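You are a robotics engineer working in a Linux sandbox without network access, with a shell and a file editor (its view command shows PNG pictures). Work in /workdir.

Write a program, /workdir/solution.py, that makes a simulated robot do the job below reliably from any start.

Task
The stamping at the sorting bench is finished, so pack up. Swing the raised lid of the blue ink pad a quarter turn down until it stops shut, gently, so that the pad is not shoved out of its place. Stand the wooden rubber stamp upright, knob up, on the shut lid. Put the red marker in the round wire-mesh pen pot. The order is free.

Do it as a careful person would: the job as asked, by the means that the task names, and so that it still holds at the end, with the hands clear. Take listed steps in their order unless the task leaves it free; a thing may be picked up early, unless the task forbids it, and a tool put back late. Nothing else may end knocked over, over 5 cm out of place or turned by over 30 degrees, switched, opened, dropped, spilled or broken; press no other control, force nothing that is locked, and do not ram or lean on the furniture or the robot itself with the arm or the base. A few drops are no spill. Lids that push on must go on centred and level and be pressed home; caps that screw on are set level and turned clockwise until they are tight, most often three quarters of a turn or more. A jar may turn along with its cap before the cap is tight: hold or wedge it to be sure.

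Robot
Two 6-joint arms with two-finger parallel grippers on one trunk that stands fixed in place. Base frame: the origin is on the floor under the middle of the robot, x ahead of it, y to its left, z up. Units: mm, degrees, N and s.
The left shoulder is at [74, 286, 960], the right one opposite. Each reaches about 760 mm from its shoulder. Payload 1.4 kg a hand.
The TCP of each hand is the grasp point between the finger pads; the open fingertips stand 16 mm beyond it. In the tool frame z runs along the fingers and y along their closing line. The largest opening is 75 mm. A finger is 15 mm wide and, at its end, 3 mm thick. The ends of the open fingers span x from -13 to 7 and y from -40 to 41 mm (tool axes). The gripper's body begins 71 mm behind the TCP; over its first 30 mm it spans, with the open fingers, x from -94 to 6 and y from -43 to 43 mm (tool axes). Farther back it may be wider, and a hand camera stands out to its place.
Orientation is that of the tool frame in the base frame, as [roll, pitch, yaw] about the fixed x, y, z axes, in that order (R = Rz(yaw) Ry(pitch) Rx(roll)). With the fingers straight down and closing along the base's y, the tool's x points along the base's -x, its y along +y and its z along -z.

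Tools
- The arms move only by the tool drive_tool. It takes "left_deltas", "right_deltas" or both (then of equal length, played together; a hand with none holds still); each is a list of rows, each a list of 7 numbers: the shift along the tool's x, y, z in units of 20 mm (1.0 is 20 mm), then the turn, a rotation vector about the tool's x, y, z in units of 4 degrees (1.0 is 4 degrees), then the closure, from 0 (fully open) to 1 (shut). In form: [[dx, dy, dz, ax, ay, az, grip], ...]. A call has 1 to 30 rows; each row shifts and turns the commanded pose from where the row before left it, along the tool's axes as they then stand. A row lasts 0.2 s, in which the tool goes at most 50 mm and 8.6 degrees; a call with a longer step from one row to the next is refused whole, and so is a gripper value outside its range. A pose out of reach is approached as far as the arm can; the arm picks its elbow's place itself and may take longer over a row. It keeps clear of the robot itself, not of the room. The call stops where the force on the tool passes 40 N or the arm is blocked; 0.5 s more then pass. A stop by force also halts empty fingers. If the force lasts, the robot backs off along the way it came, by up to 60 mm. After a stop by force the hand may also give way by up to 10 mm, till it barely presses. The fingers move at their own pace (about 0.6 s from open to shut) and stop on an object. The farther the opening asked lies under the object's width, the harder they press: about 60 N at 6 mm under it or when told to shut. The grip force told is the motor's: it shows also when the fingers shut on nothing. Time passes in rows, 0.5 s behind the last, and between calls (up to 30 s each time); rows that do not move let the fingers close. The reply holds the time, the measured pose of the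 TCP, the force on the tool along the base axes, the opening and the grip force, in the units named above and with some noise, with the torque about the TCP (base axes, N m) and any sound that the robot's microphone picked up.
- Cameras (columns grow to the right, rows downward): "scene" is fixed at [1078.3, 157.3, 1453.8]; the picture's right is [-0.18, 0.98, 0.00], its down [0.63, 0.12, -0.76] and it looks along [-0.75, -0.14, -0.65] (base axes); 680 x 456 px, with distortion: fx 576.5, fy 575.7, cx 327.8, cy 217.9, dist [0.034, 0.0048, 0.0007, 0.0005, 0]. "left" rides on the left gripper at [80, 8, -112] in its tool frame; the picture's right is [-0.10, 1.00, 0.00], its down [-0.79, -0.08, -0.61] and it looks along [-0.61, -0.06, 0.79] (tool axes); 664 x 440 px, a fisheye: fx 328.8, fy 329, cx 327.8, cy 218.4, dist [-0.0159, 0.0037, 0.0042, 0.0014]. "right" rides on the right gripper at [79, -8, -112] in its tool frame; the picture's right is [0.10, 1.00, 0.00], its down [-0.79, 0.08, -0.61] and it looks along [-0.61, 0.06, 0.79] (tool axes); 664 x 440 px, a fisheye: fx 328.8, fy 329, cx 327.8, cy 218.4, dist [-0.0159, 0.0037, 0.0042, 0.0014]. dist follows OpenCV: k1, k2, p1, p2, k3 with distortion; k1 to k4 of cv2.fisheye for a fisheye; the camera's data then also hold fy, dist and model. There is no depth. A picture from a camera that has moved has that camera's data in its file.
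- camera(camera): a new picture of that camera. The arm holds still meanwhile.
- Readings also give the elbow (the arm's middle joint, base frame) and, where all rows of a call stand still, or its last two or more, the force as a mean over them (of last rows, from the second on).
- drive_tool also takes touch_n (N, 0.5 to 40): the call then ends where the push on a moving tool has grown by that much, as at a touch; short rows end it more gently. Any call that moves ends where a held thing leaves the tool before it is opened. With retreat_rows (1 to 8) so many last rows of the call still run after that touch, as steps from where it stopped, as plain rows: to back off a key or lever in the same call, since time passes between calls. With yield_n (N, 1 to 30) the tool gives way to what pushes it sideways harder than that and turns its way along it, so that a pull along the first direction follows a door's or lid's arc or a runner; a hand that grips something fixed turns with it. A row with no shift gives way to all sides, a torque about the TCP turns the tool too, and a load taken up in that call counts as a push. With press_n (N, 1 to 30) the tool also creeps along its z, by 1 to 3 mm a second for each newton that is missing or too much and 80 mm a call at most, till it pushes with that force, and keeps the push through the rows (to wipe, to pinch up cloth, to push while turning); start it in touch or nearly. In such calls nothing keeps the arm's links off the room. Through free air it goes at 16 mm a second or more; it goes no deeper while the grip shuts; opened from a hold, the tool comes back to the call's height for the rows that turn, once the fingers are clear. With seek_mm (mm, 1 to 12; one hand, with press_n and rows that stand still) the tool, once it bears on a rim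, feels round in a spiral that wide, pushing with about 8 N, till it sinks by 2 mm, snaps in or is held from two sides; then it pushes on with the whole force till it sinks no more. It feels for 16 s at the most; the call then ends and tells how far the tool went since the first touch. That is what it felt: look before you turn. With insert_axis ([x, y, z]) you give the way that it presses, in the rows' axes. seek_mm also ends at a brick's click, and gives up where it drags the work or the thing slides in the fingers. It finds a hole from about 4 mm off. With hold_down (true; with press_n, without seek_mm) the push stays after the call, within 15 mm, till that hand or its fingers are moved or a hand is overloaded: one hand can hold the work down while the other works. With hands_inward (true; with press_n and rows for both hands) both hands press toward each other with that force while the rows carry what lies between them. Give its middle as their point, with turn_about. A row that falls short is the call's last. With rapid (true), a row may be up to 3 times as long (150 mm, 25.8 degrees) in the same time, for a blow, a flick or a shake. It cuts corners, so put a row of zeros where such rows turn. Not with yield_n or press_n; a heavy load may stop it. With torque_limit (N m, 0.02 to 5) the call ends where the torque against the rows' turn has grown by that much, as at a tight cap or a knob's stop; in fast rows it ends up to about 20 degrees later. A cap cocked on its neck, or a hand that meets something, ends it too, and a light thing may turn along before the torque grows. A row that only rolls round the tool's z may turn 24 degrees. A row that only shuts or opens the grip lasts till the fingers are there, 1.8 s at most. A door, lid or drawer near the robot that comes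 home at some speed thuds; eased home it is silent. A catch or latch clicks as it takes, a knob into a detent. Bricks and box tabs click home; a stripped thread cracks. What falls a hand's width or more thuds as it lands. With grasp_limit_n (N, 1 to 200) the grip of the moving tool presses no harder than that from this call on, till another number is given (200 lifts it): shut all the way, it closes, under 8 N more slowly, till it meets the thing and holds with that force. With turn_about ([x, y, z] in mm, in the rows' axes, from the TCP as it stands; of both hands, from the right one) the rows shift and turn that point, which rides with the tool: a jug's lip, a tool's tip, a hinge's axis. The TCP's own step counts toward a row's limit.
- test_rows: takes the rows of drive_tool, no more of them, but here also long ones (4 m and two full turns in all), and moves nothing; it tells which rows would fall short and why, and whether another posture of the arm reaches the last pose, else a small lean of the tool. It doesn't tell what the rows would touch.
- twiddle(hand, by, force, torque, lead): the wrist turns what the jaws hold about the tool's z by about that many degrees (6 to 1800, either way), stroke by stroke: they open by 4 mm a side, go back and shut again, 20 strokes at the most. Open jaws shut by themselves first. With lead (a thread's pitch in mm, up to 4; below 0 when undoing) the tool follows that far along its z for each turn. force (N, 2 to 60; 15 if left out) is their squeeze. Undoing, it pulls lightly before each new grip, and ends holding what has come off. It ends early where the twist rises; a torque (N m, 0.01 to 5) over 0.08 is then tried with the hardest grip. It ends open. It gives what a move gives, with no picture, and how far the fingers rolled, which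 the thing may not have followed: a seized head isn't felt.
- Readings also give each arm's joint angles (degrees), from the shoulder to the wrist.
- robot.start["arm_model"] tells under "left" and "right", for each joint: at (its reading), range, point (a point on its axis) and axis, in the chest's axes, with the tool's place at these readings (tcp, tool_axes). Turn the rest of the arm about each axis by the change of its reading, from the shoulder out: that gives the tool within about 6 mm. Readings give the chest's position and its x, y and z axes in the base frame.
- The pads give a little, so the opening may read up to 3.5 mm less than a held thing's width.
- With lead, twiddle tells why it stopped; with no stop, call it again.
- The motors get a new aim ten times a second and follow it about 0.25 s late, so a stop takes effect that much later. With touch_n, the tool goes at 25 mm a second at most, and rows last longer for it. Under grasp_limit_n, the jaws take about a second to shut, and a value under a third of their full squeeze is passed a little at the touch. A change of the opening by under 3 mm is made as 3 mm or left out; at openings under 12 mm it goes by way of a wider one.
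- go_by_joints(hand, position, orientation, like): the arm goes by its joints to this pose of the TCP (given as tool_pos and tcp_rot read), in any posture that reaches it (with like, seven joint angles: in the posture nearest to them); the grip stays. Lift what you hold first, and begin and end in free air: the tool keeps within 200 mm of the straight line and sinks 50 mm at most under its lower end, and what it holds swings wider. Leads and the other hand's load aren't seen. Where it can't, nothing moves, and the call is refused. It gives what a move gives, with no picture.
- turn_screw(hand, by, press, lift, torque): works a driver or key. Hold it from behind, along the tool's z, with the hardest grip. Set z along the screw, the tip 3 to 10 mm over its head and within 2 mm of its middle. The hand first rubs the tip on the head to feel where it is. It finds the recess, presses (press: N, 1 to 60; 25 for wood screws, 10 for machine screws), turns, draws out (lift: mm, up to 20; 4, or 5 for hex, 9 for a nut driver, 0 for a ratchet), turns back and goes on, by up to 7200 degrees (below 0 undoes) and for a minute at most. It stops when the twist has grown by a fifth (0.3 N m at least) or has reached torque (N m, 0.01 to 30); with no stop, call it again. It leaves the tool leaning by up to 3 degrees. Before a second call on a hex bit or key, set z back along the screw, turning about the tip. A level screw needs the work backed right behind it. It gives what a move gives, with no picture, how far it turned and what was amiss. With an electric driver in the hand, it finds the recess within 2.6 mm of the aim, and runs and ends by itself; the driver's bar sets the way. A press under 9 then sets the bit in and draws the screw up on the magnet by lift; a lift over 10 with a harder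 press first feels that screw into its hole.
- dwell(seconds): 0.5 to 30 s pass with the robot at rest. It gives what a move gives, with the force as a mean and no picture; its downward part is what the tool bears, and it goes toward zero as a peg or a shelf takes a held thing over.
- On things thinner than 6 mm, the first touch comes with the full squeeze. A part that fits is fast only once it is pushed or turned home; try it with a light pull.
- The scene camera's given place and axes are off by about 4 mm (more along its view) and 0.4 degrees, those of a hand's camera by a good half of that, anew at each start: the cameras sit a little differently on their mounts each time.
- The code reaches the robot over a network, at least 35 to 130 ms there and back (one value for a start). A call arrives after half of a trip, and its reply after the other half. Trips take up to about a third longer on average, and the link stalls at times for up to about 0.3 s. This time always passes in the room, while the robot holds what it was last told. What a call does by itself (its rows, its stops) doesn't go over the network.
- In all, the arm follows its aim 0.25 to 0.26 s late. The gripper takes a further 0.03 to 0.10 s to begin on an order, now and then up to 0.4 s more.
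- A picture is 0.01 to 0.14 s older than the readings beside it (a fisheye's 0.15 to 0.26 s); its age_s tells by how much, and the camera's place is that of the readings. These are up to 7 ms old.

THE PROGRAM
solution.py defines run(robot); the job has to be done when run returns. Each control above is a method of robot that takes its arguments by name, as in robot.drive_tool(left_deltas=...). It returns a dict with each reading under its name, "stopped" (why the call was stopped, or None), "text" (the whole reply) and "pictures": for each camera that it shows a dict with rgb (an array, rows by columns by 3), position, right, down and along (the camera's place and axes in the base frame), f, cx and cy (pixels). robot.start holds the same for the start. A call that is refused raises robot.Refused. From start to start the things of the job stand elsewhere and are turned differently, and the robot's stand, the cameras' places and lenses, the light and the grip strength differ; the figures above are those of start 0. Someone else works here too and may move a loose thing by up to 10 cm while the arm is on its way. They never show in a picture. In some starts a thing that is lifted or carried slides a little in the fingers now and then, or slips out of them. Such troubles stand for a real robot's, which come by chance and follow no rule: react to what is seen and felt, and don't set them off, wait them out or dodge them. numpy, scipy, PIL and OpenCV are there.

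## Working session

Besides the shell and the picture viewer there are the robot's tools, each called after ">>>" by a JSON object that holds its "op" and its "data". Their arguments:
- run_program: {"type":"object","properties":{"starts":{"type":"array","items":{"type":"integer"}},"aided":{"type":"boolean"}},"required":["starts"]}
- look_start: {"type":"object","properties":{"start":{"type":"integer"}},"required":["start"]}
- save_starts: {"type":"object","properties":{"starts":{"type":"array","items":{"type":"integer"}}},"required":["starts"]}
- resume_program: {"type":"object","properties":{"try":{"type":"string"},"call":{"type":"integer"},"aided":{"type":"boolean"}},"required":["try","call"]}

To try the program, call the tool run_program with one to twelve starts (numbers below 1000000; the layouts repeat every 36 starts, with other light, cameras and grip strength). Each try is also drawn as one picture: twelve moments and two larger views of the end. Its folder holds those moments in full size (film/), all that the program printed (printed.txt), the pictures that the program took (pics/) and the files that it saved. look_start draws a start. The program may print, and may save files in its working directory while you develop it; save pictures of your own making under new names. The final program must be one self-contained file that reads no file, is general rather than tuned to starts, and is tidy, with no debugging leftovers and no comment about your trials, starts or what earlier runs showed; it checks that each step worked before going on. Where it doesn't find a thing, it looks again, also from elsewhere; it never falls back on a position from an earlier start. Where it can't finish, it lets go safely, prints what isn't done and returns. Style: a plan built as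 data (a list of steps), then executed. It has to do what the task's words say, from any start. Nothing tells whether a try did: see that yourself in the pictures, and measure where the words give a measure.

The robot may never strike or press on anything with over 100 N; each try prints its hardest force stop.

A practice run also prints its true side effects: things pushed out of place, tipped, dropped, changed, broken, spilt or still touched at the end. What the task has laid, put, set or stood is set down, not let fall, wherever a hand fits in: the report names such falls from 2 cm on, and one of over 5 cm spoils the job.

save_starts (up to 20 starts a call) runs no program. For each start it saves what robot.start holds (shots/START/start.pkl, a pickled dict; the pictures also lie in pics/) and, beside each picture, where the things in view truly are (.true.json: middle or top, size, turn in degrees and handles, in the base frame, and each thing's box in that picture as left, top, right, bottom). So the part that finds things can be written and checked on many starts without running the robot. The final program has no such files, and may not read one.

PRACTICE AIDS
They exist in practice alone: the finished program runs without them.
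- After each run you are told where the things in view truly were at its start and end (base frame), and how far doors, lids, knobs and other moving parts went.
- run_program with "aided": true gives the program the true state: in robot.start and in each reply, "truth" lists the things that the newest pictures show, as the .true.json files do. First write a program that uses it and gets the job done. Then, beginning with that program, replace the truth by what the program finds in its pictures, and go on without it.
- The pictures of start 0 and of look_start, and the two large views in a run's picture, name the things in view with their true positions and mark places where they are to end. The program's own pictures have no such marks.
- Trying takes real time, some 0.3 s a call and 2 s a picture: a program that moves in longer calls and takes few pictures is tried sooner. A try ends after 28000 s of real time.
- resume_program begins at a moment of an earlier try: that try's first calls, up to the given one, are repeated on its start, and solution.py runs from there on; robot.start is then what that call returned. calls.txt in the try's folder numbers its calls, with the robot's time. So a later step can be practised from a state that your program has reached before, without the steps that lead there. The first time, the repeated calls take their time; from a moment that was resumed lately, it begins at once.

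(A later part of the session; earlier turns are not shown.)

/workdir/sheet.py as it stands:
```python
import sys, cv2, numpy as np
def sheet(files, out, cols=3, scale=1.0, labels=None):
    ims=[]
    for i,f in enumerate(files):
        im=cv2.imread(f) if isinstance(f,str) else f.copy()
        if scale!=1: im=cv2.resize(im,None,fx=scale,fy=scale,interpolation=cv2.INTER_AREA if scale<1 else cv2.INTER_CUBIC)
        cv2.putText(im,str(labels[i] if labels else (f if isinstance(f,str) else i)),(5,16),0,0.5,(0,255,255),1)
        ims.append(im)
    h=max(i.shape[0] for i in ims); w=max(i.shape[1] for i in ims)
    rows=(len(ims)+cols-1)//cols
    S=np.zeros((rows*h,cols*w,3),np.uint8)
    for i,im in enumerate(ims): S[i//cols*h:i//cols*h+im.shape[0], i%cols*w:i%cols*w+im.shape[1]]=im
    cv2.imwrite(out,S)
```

>>> {"op": "run_program", "data": {"starts": [0], "aided": true}}

```text
start 0: the program ran to its end; ended at 51 s after 60 calls; force stops 0; side effects: none; picture: runs/003_start0/film.png
truly, at the start (base frame, mm): ink pad lid middle [424.0, -157.0, 764.0], turned to 85.0 degrees (shut 0.0, open 180.0); rubber stamp middle [567.0, -231.0, 759.0], turned 124.0 degrees; ink pad middle [463.0, -162.0, 726.0], turned 83.0 degrees; red marker middle [565.0, 55.0, 727.0], turned -90.0 degrees; pen pot middle [427.0, 309.0, 769.0], turned -148.0 degrees
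truly, at the end (base frame, mm): ink pad lid middle [424.0, -157.0, 764.0], turned to 85.0 degrees (shut 0.0, open 180.0); rubber stamp middle [567.0, -231.0, 759.0], turned 124.0 degrees; ink pad middle [463.0, -162.0, 726.0], turned 83.0 degrees; red marker middle [565.0, 55.0, 727.0], turned -90.0 degrees; pen pot middle [427.0, 309.0, 769.0], turned -148.0 degrees
truly, parts that move: ink pad lid turns from 0 (shut) to 180 (open) degrees: 85 at the start, 85 to 85 on the way, 85 at the end
long as the tool got
t: 40.5
left_tool_pos: [268.2, 53.8, 1009.8]
left_tcp_rot: [179.9, 0.3, 179.8]
left_contact_force: [-0.2, -0.4, 0.0]
left_mean force: [-0.22, 0.12, 0.0]
left_wrist_torque: [-0.01, 0.04, 0.0]
left_gripper_width: 75.0
left_grasp_force: 0.1
left_joint angles: [44.5, 18.3, 0.0, 76.4, 85.2, 90.3, 44.3]
left_elbow: [132.9, 228.0, 1211.1]
right_tool_pos: [466.9, -19.2, 784.6]
right_tcp_rot: [179.7, 12.8, 166.1]
right_contact_force: [-3.8, -2.2, -1.1]
right_mean force: [-5.08, -2.88, -0.37]
right_wrist_torque: [0.03, -0.02, -0.04]
right_gripper_width: 0.0
right_grasp_force: 45.0
right_joint angles: [34.0, 58.1, 0.0, 61.7, 51.4, 99.3, 47.2]
right_elbow: [262.0, -163.0, 1099.0]
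right joints allow a turn about the tool's z of: [70.0, -60.0]
chest position: [0.1, 0.2, 960.1]
chest axes: [[1.0, 0.0, 0.0], [0.0, 1.0, 0.0], [0.0, 0.0, 1.0]]
t: 41.7
left_tool_pos: [268.2, 53.8, 1009.8]
left_tcp_rot: [179.9, 0.3, 179.8]
left_contact_force: [-0.3, -0.2, 0.2]
left_wrist_torque: [0.02, 0.01, -0.02]
left_gripper_width: 75.0
left_grasp_force: 0.1
left_joint angles: [44.5, 18.3, 0.0, 76.4, 85.2, 90.3, 44.3]
left_elbow: [132.9, 228.0, 1211.1]
right_tool_pos: [452.5, -15.9, 835.6]
right_tcp_rot: [-179.5, 12.1, 166.6]
right_contact_force: [0.4, -0.2, -1.8]
right_wrist_torque: [0.06, 0.01, 0.04]
right_gripper_width: 0.0
right_grasp_force: 44.9
right_joint angles: [35.3, 53.2, 0.0, 59.0, 60.1, 99.3, 48.1]
right_elbow: [249.0, -166.0, 1117.8]
right joints allow a turn about the tool's z of: [70.0, -60.0]
chest position: [0.1, 0.2, 960.1]
chest axes: [[1.0, 0.0, 0.0], [0.0, 1.0, 0.0], [0.0, 0.0, 1.0]]
right t 44.2 cmd [ 350. -250.  950.] err [ 2.2 -0.8  2.8] [-0.1 -0.6 -0.2] F [5.2, 0.4, 0.1] [8.4, 14.5, 0.0, 94.3, 70.6, 90.2, 8.6] None []
left t 46.0 cmd [450. 100. 950.] err [-31.4  -8.8  11.3] [ 0.2 -0.6 -0.1] F [-8.2, 3.6, -3.5] [27.6, 44.5, 0.0, 46.9, 88.1, 90.4, 27.5] None []
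left t 47.0 cmd [565.  55. 830.] err [-118.8   24.9   97.4] [ 0.1 -0.6  0. ] F [-3.0, 2.3, -0.2] [27.2, 54.5, 0.0, 36.8, 88.3, 90.4, 27.3] None []
left t 47.9 cmd [580.  55. 790.] err [-133.1   24.9  134.7] [  0.1 -25.7   0.1] F [0.7, -1.6, 0.3] [27.2, 54.3, 0.0, 37.7, 87.4, 90.4, 27.3] None []
left t 49.9 cmd [500. 200. 900.] err [-171.    24.3   90.3] [ -0.6 -25.3  -0.2] F [-0.5, -1.9, 0.1] [22.1, -28.7, 0.0, 132.3, 33.1, 105.0, 16.1] None []
left t 51.3 cmd [427. 309. 920.] err [-136.5  -25.4   63.7] [-0.4 -8.8  0.3] F [0.4, -2.7, 2.2] [9.2, -61.8, 0.0, 155.3, 22.9, 98.4, 4.6] None []
```

```bash
cd /workdir; ls runs/003_start0 runs/003_start0/pics | head -80 | tr '\n' ' '; grep -v '^left_\|^chest' runs/003_start0/printed.txt | cut -c1-420 | head -90
```

```text
runs/003_start0: calls.txt film film.png log.pkl pics printed.txt solution.py  runs/003_start0/pics: 000_left.json 000_left.png 000_right.json 000_right.png 000_scene.json 000_scene.png 002_right.json 002_right.png 007_right.json 007_right.png 010_right.json 010_right.png 012_right.json 012_right.png 014_right.json 014_right.png 017_right.json 017_right.png 020_right.json 020_right.png 022_right.json 022_right.png 024_right.json 024_right.png 027_right.json 027_right.png 046_right.json 046_right.png 048_right.json 048_right.png 049_scene.json 049_scene.png 051_right.json 051_right.png 052_scene.json 052_scene.png 058_left.json 058_left.png 060_left.json 060_left.png 062_left.json 062_left.png 064_left.json 064_left.png 067_left.json 067_left.png 068_scene.json 068_scene.png /workdir/runs/003_start0 ['.link', 'solution.py', 'printed.txt', 'pics'] True ['Refused', 'start']
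right t 1.4 cmd [ 400. -200.  950.] err [-2.5 -1.5  2.4] [0.1 0.1 0.1] F [-8.8, -4.0, -3.5] [14.4, 27.6, 0.0, 76.5, 76.0, 89.9, 14.3] None []
t: 1.4
right_tool_pos: [397.5, -201.5, 952.4]
right_tcp_rot: [179.9, -0.1, -179.9]
right_contact_force: [-8.8, -4.0, -3.5]
right_wrist_torque: [0.05, -0.07, 0.13]
right_gripper_width: 75.0
right_grasp_force: 0.1
right_joint angles: [14.4, 27.6, 0.0, 76.5, 76.0, 89.9, 14.3]
right_elbow: [198.0, -264.9, 1194.0]
right joints allow a turn about the tool's z of: [100.0, -140.0]
dict_keys(['stopped', 'text', 't', 'left_tool_pos', 'left_tcp_rot', 'left_contact_force', 'left_wrist_torque', 'left_gripper_width', 'left_grasp_force', 'left_joint angles', 'left_elbow', 'right_tool_pos', 'right_tcp_rot', 'right_contact_force', 'right_wrist_torque', 'right_gripper_width', 'right_grasp_force', 'right_joint angles', 'right_elbow', "right joints allow a turn about the tool's z of", 'chest position', 'c
taken
dict_keys(['stopped', 'text', 'taken', 'truth', 'pictures'])
right t 2.2 cmd [ 400. -200.  950.] err [-1.3 -1.2  2.9] [ 0.2 -0.1  0.1] F [-3.3, -1.0, -1.6] [14.5, 27.6, 0.0, 76.3, 75.9, 89.9, 14.3] None []
right t 3.0 cmd [ 400. -200.  950.] err [-1.2 -1.1  2.9] [ 0.2 -0.1  0.1] F [-5.2, -2.3, -1.0] [14.5, 27.6, 0.0, 76.3, 75.9, 89.9, 14.3] None []
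{'stopped': None, 'text': 'right hand would fall short: row 2 (row 2: joint 4 at its end (1 is at the shoulder); short by 274.0 mm and 0.0 degrees; no clear posture reaches the last pose from here)', 'right hand would fall short': 'row 2 (row 2: joint 4 at its end (1 is at the shoulder); short by 274.0 mm and 0.0 degrees; no clear posture reaches the last pose from here)', 'truth': [{'name': 'ink pad lid', 'centre': 
right t 4.4 cmd [ 480. -200.  900.] err [-1.9  1.5  4.3] [ 0.2 -0.3 -0.1] F [-10.3, -1.8, -2.4] [12.3, 49.1, 0.0, 51.8, 78.7, 89.9, 12.5] None []
right t 5.6 cmd [ 480. -180.  860.] err [ 2.7 -2.3  6.9] [ 0.3 -0.7  0.1] F [-6.5, -2.4, 0.5] [14.1, 51.4, 0.0, 56.2, 71.6, 89.9, 14.0] None []
right t 6.9 cmd [ 567. -231.  840.] err [-39.1  22.6  12.2] [  0.3  -0.6 -13.5] F [-6.2, -1.2, 0.6] [11.5, 72.2, 0.0, 19.6, 87.6, 89.9, -5.0] None []
right t 9.4 cmd [ 567. -231.  840.] err [-42.2  23.2   3. ] [ -0.1   0.6 -13.1] F [12.9, 3.0, -0.2] [7.1, 61.0, 0.0, 43.9, 75.7, 89.9, 50.2] None []
right t 13.2 cmd [ 463. -162.  850.] err [-21.8  44.7   2.2] [  0.1   0.5 -13.9] F [6.6, 3.5, -0.4] [29.1, 46.5, 0.0, 68.6, 65.3, 89.7, -37.0] None []
right t 18.4 cmd [ 463. -162.  850.] err [-22.1  46.1   4.2] [ -0.    0.5 -13. ] F [-0.3, -0.2, -0.7] [19.9, 35.6, 0.0, 86.7, 58.1, 89.8, 102.9] None []
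right t 21.2 cmd [ 500. -162.  850.] err [-23.   35.8   3.5] [ -0.1   0.5 -14.1] F [4.8, 2.4, -0.5] [26.2, 31.1, 0.0, 95.6, 30.1, 108.7, 36.4] None []
right t 23.3 cmd [ 500. -162.  850.] err [-23.2  37.8  10. ] [ -1.5 -13.4 -13.6] F [-2.1, -1.7, -0.4] [18.6, 65.3, 0.0, 33.1, 87.1, 86.5, 32.0] None []
right t 24.6 cmd [ 500. -100.  850.] err [-10.   34.2   5.5] [ -1.4 -11.9 -13.2] F [8.7, 4.0, 0.0] [27.9, 53.6, 0.0, 53.9, 63.4, 97.8, 40.5] None []
right t 25.4 cmd [ 500. -100.  848.] err [-9.8 33.9  7.2] [ -1.4 -11.9 -13.2] F [1.5, 1.2, -0.1] [27.9, 53.6, 0.0, 53.9, 63.4, 97.8, 40.5] None []
right t 26.2 cmd [ 500. -100.  846.] err [-8.6 34.9  9.2] [ -1.1 -12.2 -13.2] F [3.4, 2.2, 1.2] [27.9, 53.7, 0.0, 53.9, 63.0, 97.8, 40.5] None []
right t 27.0 cmd [ 500. -100.  844.] err [-8.  35.3 10.4] [ -1.  -12.4 -13.2] F [7.4, 4.1, 1.2] [27.9, 53.6, 0.0, 54.1, 62.6, 97.8, 40.5] None []
right t 27.8 cmd [ 500. -100.  842.] err [-7.2 35.  11.5] [ -1.  -12.5 -13.3] F [4.4, 2.2, 2.1] [27.8, 53.6, 0.0, 54.3, 62.3, 97.8, 40.5] None []
right t 28.5 cmd [ 500. -100.  840.] err [-7.  34.6 12.1] [ -1.  -12.5 -13.3] F [2.5, 1.9, 1.9] [27.8, 53.7, 0.0, 54.5, 62.0, 97.8, 40.5] None []
right t 29.3 cmd [ 500. -100.  842.] err [-7.1 34.6 10.1] [ -1.  -12.5 -13.3] F [-0.2, -0.1, -0.3] [27.8, 53.7, 0.0, 54.5, 62.0, 97.8, 40.5] None []
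right t 30.1 cmd [ 500. -100.  844.] err [-7.8 34.5  8.5] [ -1.1 -12.4 -13.3] F [-2.8, -1.7, -1.0] [27.8, 53.7, 0.0, 54.5, 62.2, 97.8, 40.5] None []
right t 30.8 cmd [ 500. -100.  846.] err [-8.3 34.2  6.7] [ -1.1 -12.3 -13.3] F [-0.1, -0.5, -0.9] [27.8, 53.6, 0.0, 54.5, 62.4, 97.8, 40.5] None []
right t 31.6 cmd [ 500. -100.  848.] err [-9.  34.5  4.7] [ -1.2 -12.2 -13.2] F [-0.5, -0.6, -0.2] [27.9, 53.6, 0.0, 54.5, 62.5, 97.8, 40.5] None []
right t 32.3 cmd [ 500. -100.  850.] err [-10.1  33.5   2.6] [ -1.4 -11.8 -13.3] F [-0.4, -1.0, -1.5] [27.8, 53.6, 0.0, 54.5, 62.9, 97.8, 40.5] None []
right t 33.1 cmd [ 502. -100.  850.] err [-10.6  33.5   5.4] [ -1.3 -12.1 -13.3] F [-3.3, -1.9, -2.9] [27.8, 53.6, 0.0, 53.9, 63.2, 97.8, 40.5] None []
right t 33.9 cmd [ 504. -100.  850.] err [-9.8 34.8 10.9] [ -0.9 -12.6 -13.4] F [-5.1, -1.9, -0.5] [27.7, 53.7, 0.0, 52.6, 63.8, 97.8, 40.5] None []
right t 34.6 cmd [ 506. -100.  850.] err [-10.1  34.7  13.5] [ -0.8 -12.8 -13.5] F [-8.5, -3.6, -1.1] [27.7, 53.9, 0.0, 51.5, 64.4, 97.8, 40.4] None []
right t 35.4 cmd [ 508. -100.  850.] err [-10.3  35.3  14.7] [ -0.7 -12.9 -13.5] F [-7.6, -3.5, -1.6] [27.6, 54.3, 0.0, 50.5, 64.9, 97.8, 40.4] None []
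right t 36.1 cmd [ 510. -100.  850.] err [-10.   34.3  15.8] [ -0.8 -12.9 -13.7] F [-7.6, -3.5, -1.1] [27.4, 54.8, 0.0, 49.4, 65.6, 97.8, 40.4] None []
right t 37.3 cmd [450. -60. 850.] err [ 0.9 43.1 -7.4] [ -1.6 -12.2 -13.3] F [2.3, 1.3, 0.8] [35.3, 52.0, 0.0, 59.6, 60.3, 99.3, 48.0] None []
right t 38.5 cmd [450. -60. 780.] err [19.2 42.5  5. ] [ -0.8 -13.3 -13.8] F [-2.6, -1.3, 0.9] [34.1, 58.0, 0.0, 61.9, 50.5, 99.3, 47.2] None []
right t 39.6 cmd [450. -60. 700.] err [16.3 41.9 81.6] [ -1.1 -12.9 -13.7] F [-5.9, -3.6, -0.9] [34.1, 58.1, 0.0, 62.4, 50.4, 99.2, 47.2] stopped in row 2 (right hand): the force on the tool changed by as much as was asked; the commanded pose now lies on the row's line, as far along as the tool got []
t: 39.6
right_tool_pos: [466.3, -18.1, 781.6]
right_tcp_rot: [179.5, 12.9, 166.2]
right_contact_force: [-5.9, -3.6, -0.9]
right_wrist_torque: [0.01, -0.02, 0.0]
right_gripper_width: 0.0
right_grasp_force: 45.6
right_joint angles: [34.1, 58.1, 0.0, 62.4, 50.4, 99.2, 47.2]
right_elbow: [262.0, -163.0, 1099.0]
right joints allow a turn about the tool's z of: [70.0, -60.0]
stopped in row 2 (right hand): the force on the tool changed by as much as was asked; the commanded pose now lies on the row's line, as far along as the tool got
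t: 40.5
right_tool_pos: [466.9, -19.2, 784.6]
right_tcp_rot: [179.7, 12.8, 166.1]
right_contact_force: [-3.8, -2.2, -1.1]
right_mean force: [-5.08, -2.88, -0.37]
right_wrist_torque: [0.03, -0.02, -0.04]
right_gripper_width: 0.0
right_grasp_force: 45.0
right_joint angles: [34.0, 58.1, 0.0, 61.7, 51.4, 99.3, 47.2]
right_elbow: [262.0, -163.0, 1099.0]
right joints allow a turn about the tool's z of: [70.0, -60.0]
t: 41.7
right_tool_pos: [452.5, -15.9, 835.6]
right_tcp_rot: [-179.5, 12.1, 166.6]
right_contact_force: [0.4, -0.2, -1.8]
right_wrist_torque: [0.06, 0.01, 0.04]
right_gripper_width: 0.0
right_grasp_force: 44.9
right_joint angles: [35.3, 53.2, 0.0, 59.0, 60.1, 99.3, 48.1]
right_elbow: [249.0, -166.0, 1117.8]
right joints allow a turn about the tool's z of: [70.0, -60.0]
right t 44.2 cmd [ 350. -250.  950.] err [ 2.2 -0.8  2.8] [-0.1 -0.6 -0.2] F [5.2, 0.4, 0.1] [8.4, 14.5, 0.0, 94.3, 70.6, 90.2, 8.6] None []
left t 46.0 cmd [450. 100. 950.] err [-31.4  -8.8  11.3] [ 0.2 -0.6 -0.1] F [-8.2, 3.6, -3.5] [27.6, 44.5, 0.0, 46.9, 88.1, 90.4, 27.5] None []
left t 47.0 cmd [565.  55. 830.] err [-118.8   24.9   97.4] [ 0.1 -0.6  0. ] F [-3.0, 2.3, -0.2] [27.2, 54.5, 0.0, 36.8, 88.3, 90.4, 27.3] None []
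left t 47.9 cmd [580.  55. 790.] err [-133.1   24.9  134.7] [  0.1 -25.7   0.1] F [0.7, -1.6, 0.3] [27.2, 54.3, 0.0, 37.7, 87.4, 90.4, 27.3] None []
left t 49.9 cmd [500. 200. 900.] err [-171.    24.3   90.3] [ -0.6 -25.3  -0.2] F [-0.5, -1.9, 0.1] [22.1, -28.7, 0.0, 132.3, 33.1, 105.0, 16.1] None []
left t 51.3 cmd [427. 309. 920.] err [-136.5  -25.4   63.7] [-0.4 -8.8  0.3] F [0.4, -2.7, 2.2] [9.2, -61.8, 0.0, 155.3, 22.9, 98.4, 4.6] None []
```

```bash
cd /workdir; cat > kin0.py <<'E'
import numpy as np, pickle
from scipy.spatial.transform import Rotation as Rot
def rot(axis,deg):
    a=np.asarray(axis,float); a=a/np.linalg.norm(a); t=np.radians(deg)
    K=np.array([[0,-a[2],a[1]],[a[2],0,-a[0]],[-a[1],a[0],0]])
    return np.eye(3)+np.sin(t)*K+(1-np.cos(t))*K@K
class Kin:
    def __init__(s,start,h):
        m=start['arm_model'][h]; C=np.array(start['chest axes']).T; c=np.array(start['chest position'])
        k=[i for i,a in enumerate(m['axis']) if np.linalg.norm(a)>.5]; s.k=k
        s.at=np.array(m['at'])[k]; s.rng=np.array(m['range'])[k]
        s.pt=np.array(m['point'])[k]@C.T+c; s.ax=np.array(m['axis'])[k]@C.T
        s.tcp=C@m['tcp']+c; s.R=C@np.array(m['tool_axes']).T
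    def fk(s,q):
        R=np.eye(3); t=np.zeros(3); P=[];A=[]
        for i in range(6):
            P.append(R@s.pt[i]+t); A.append(R@s.ax[i])
            Ri=rot(s.ax[i],q[i]-s.at[i]); t=t+R@(s.pt[i]-Ri@s.pt[i]); R=R@Ri
        return R@s.tcp+t,R@s.R,np.array(P),np.array(A)
    def ik(s,p,R,q=None):
        q=s.at.copy() if q is None else q.copy()
        for it in range(40):
            x,Q,P,A=s.fk(q)
            e=np.r_[p-x,200*Rot.from_matrix(R@Q.T).as_rotvec()]
            if np.linalg.norm(e)<.3: return q
            J=np.r_[np.cross(A,x-P).T,200*A.T]
            d=np.degrees(np.linalg.solve(J.T@J+100*np.eye(6),J.T@e)); d*=min(1,25/abs(d).max())
            q=np.clip(q+d,s.rng[:,0],s.rng[:,1])
        return None
def down(yaw,pitch=0): return rot([0,0,1],yaw)@rot([0,1,0],-pitch)@np.diag([-1.,1,-1])
if __name__=='__main__':
    st=pickle.load(open('shots/0/start.pkl','rb'))
    for h in ['left','right']:
        K=Kin(st,h); p,R,P,A=K.fk(np.array([0,0,90,0,90,0.]));print(p.round(1),R.round(3),P.round(1),A.round(3),sep='\n')
    p,R,_,_=K.fk(np.array([34.1, 58.1, 62.4, 50.4, 99.2, 47.2])); print(p,Rot.from_matrix(R).as_euler('xyz',degrees=True))
    for z in [732,790,860,950]:
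        for pitch in [-20,0,15,30,40,60]:
            ok=[r for r in range(100,800,10) if (q:=K.ik(np.array([60+r,-300,z]),down(0,pitch))) is not None and min((q-K.rng[:,0]).min(),(K.rng[:,1]-q).min())>3]
            print(z,pitch,(ok[0],ok[-1]) if ok else None)
E
python3 kin0.py; python3 -c "
import pickle
for i in range(0,36,2):
    d=pickle.load(open(f'shots/{i}/start.pkl','rb'))
    print(i,d['left_tool_pos'],d['left_tcp_rot'],d['right_tool_pos'],d['right_tcp_rot'],d['chest position'],d['pictures']['scene']['position'],d['pictures']['scene']['f'],d['pictures']['left']['f'])
"
```

```text
[ 565.5  300.1 1240.2]
[[ 0.  0.  1.]
 [-0.  1. -0.]
 [-1. -0.  0.]]
[[  60.2  300.2  919.2]
 [  80.1  300.2  960.1]
 [  80.1  300.1 1224.1]
 [ 325.2  300.1 1284.2]
 [ 399.2  300.1 1323.7]
 [ 434.5  300.1 1284.1]]
[[ 0.  0. -1.]
 [ 0.  1.  0.]
 [ 0.  1. -0.]
 [ 0.  1. -0.]
 [-0.  0.  1.]
 [-1.  0. -0.]]
[ 565.3 -300.  1240.1]
[[-0.  0.  1.]
 [-0.  1. -0.]
 [-1. -0. -0.]]
[[  60.  -299.8  919.2]
 [  80.  -299.8  960.1]
 [  80.  -299.8 1224.1]
 [ 325.  -299.9 1284.1]
 [ 398.9 -299.9 1323.7]
 [ 434.3 -299.9 1284.1]]
[[ 0.  0.  1.]
 [ 0.  1.  0.]
 [ 0.  1. -0.]
 [ 0.  1. -0.]
 [ 0. -0. -1.]
 [ 1. -0. -0.]]
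[466.79201748 -18.2944299  781.98429285] [179.48979968  12.90413811 166.09781598]
732 -20 (100, 400)
732 0 (100, 490)
732 15 (140, 550)
732 30 (210, 610)
732 40 (240, 650)
732 60 (360, 710)
790 -20 (100, 390)
790 0 (100, 480)
790 15 (110, 550)
790 30 (180, 610)
790 40 (230, 650)
790 60 (310, 720)
860 -20 (100, 350)
860 0 (100, 460)
860 15 (100, 530)
860 30 (100, 600)
860 40 (120, 640)
860 60 (290, 710)
950 -20 (100, 220)
950 0 (100, 400)
950 15 (100, 490)
950 30 (100, 560)
950 40 (100, 610)
950 60 (170, 700)
0 [268.1, 53.7, 1009.8] [179.9, 0.3, 179.8] [314.2, -238.1, 1009.0] [179.7, 0.0, -180.0] [0.1, 0.2, 960.1] [1078.3  157.3 1453.8] 576.5 328.8
2 [252.3, 102.0, 1009.4] [-179.8, -0.2, 179.7] [308.1, -126.4, 1009.3] [179.6, 0.0, -179.8] [0.1, -0.1, 959.9] [ 812.   404.5 1537. ] 631.1 328.8
4 [261.9, 73.4, 1009.9] [-179.5, -0.1, 179.8] [230.1, -496.5, 1008.0] [-179.7, 0.2, 180.0] [0.1, -0.1, 960.1] [ 947.8  117.2 1519.7] 633.3 328.8
6 [260.3, 81.8, 1010.2] [-179.6, 0.2, 179.9] [301.7, -143.7, 1009.4] [-179.8, 0.2, -179.8] [0.1, -0.1, 960.2] [ 940.7  220.1 1339.5] 581.5 328.8
8 [272.5, 26.6, 1010.5] [-179.9, 0.5, 179.7] [303.6, -249.3, 1009.1] [179.5, -0.3, -180.0] [0.1, -0.0, 959.9] [1017.3  108.6 1425.4] 551.7 328.8
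10 [267.1, 53.2, 1008.9] [179.3, -0.3, 179.8] [312.4, -240.2, 1009.3] [179.6, 0.1, 179.9] [-0.2, 0.1, 959.9] [ 920.2 -525.3 1347.9] 480.2 328.8
12 [267.2, 52.7, 1009.8] [-179.7, 0.1, 179.7] [287.5, -167.6, 1009.0] [179.7, -0.1, -180.0] [-0.0, 0.1, 960.0] [ 543.   456.6 1547.3] 633.3 328.8
14 [306.6, 300.4, 1009.4] [179.7, 0.2, 179.4] [325.7, -312.4, 1009.1] [179.8, 0.1, -179.5] [-0.1, -0.0, 960.0] [ 794.3  365.  1586.8] 633.3 328.8
16 [265.2, 67.5, 1009.5] [179.9, 0.3, 179.8] [289.7, -166.9, 1009.0] [-179.8, 0.3, -179.8] [0.1, 0.2, 960.1] [1091.2   86.2 1360.2] 543.8 328.8
18 [305.8, 298.0, 1032.1] [-179.7, 0.1, 179.5] [312.6, -238.7, 1032.2] [179.6, -0.1, 179.9] [-0.0, 0.1, 960.1] [ 988.9 -104.5 1377.3] 539.5 328.8
20 [306.3, 298.4, 1008.1] [-179.7, 0.3, 179.5] [249.9, -361.4, 1008.8] [179.8, 0.2, -179.4] [0.2, 0.0, 960.0] [ 332.4 -874.6 1501.6] 465.2 328.8
22 [295.7, 157.7, 1009.2] [179.6, 0.3, -180.0] [308.8, -129.6, 1009.4] [-179.8, 0.5, -179.8] [0.2, 0.0, 960.0] [ 749.3  470.9 1522.7] 633.3 328.8
24 [266.8, 60.2, 1008.5] [179.1, -0.1, 179.2] [292.0, -162.8, 1009.3] [-179.8, 0.3, -179.8] [-0.0, 0.1, 959.9] [ 980.1  489.1 1354.1] 633.3 328.8
26 [266.5, 63.8, 1010.5] [-179.7, 0.6, 179.9] [304.2, -138.3, 1009.5] [180.0, 0.4, -179.8] [-0.0, -0.0, 960.0] [ 762.4  330.6 1476.8] 522.2 328.8
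28 [267.2, 58.3, 1009.9] [-179.9, 0.4, 179.8] [331.8, -255.0, 1009.2] [179.6, -0.2, -179.9] [0.1, 0.0, 960.0] [1094.9  -53.3 1528.5] 578.7 328.8
30 [255.0, 96.0, 1009.6] [-179.5, -0.1, 179.8] [305.0, -137.4, 1009.8] [180.0, 0.4, -179.9] [-0.0, 0.0, 960.1] [ 913.9   40.3 1563.5] 519.7 328.8
32 [265.2, 67.7, 1009.6] [179.9, 0.3, 179.8] [302.4, -138.3, 1009.4] [179.7, -0.2, -179.9] [-0.0, 0.1, 960.1] [1017.9  157.9 1377.4] 587.5 328.8
34 [299.4, 145.1, 1009.6] [-179.6, -0.2, 179.8] [297.1, -149.6, 1009.6] [179.5, 0.1, -179.9] [-0.0, -0.0, 960.3] [ 773.1 -146.9 1556.3] 493.4 328.8
```

```bash
cd /workdir; python3 -c "
from sheet import *
sheet([f'runs/003_start0/pics/{n}.png' for n in ['010_right','012_right','017_right','020_right','048_right','049_scene']],'v/h.png',2,1.0)
"
```

```text
(no output)
```

View /workdir/v/h.png

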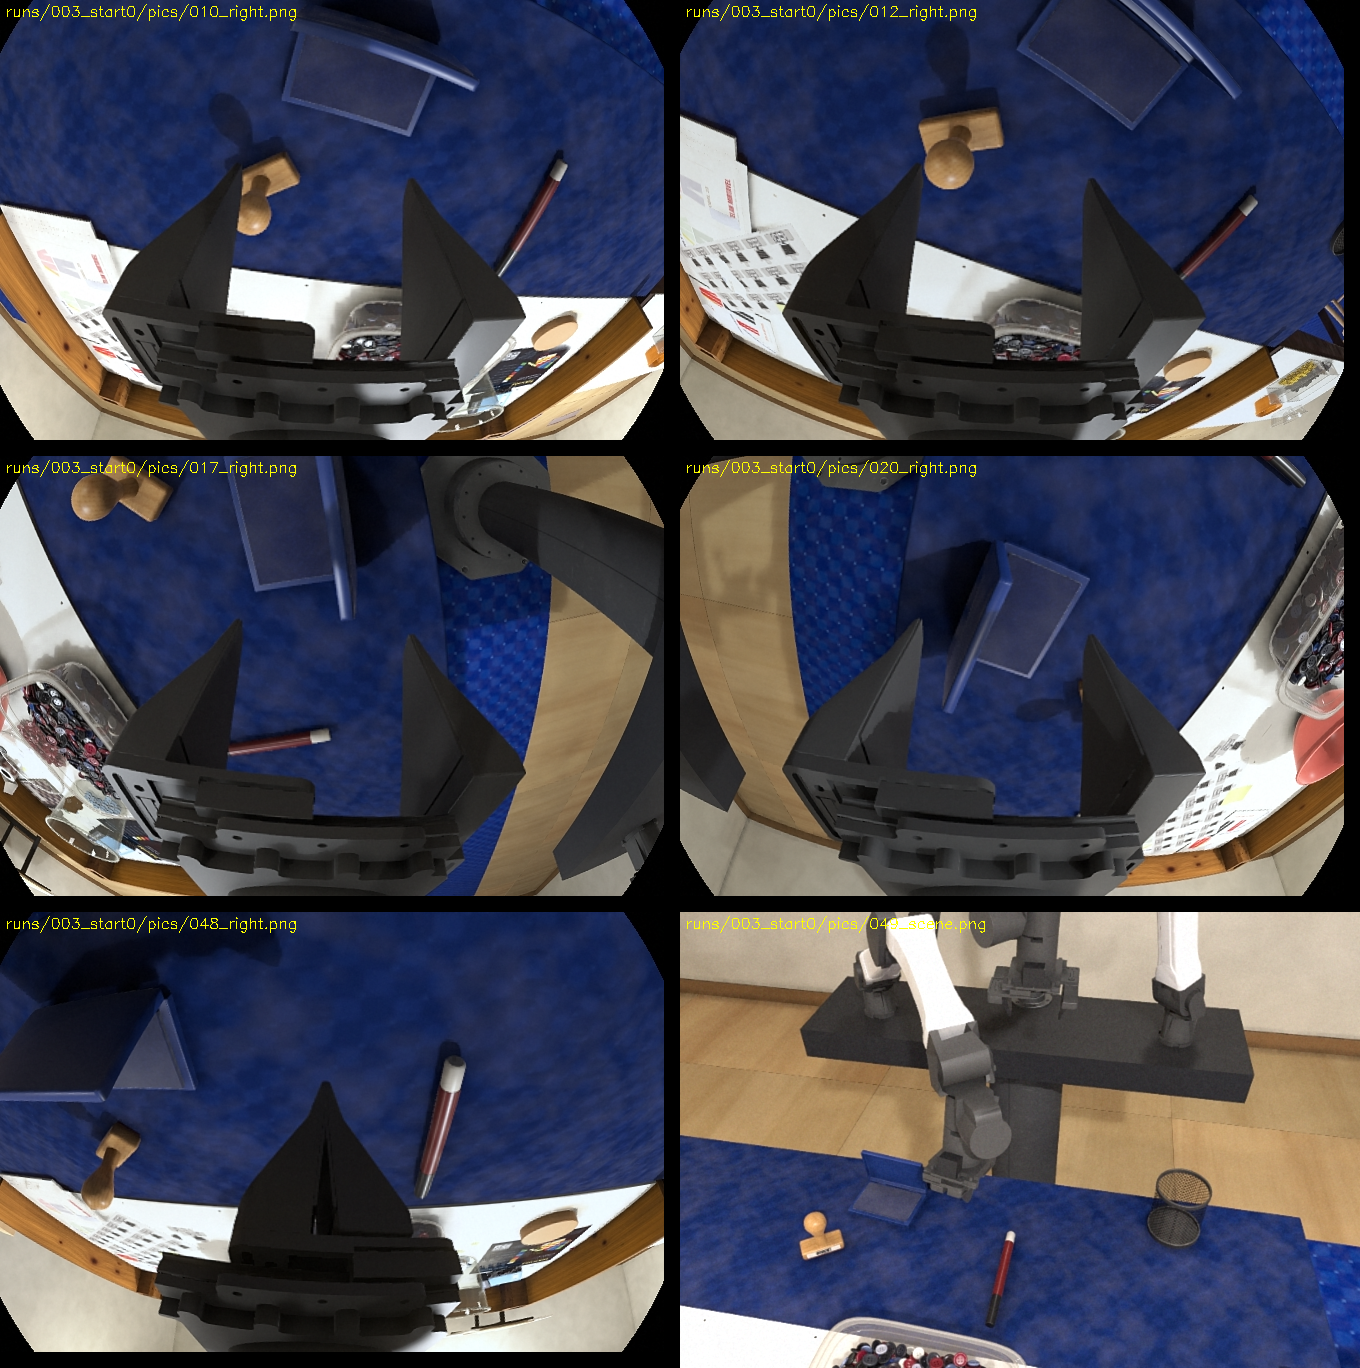

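```bash
cd /workdir; python3 -c "
from sheet import *
def crop(n,x,y,r,g=1.6):
    im=cv2.imread(f'runs/003_start0/pics/{n}.png'); im=cv2.copyMakeBorder(im,200,200,200,200,0)
    c=im[y+200-r:y+200+r,x+200-r:x+200+r].astype(np.float32)*g
    return cv2.resize(np.clip(c,0,255).astype(np.uint8),(520,520),interpolation=cv2.INTER_CUBIC)
sheet([crop('010_right',380,80,110),crop('020_right',335,170,100),crop('048_right',110,130,100),crop('017_right',120,40,60,1.2),crop('048_right',110,255,55,1.2),crop('048_right',440,215,80,1.3)],'v/h.png',3)
"
```

```text
(no output)
```

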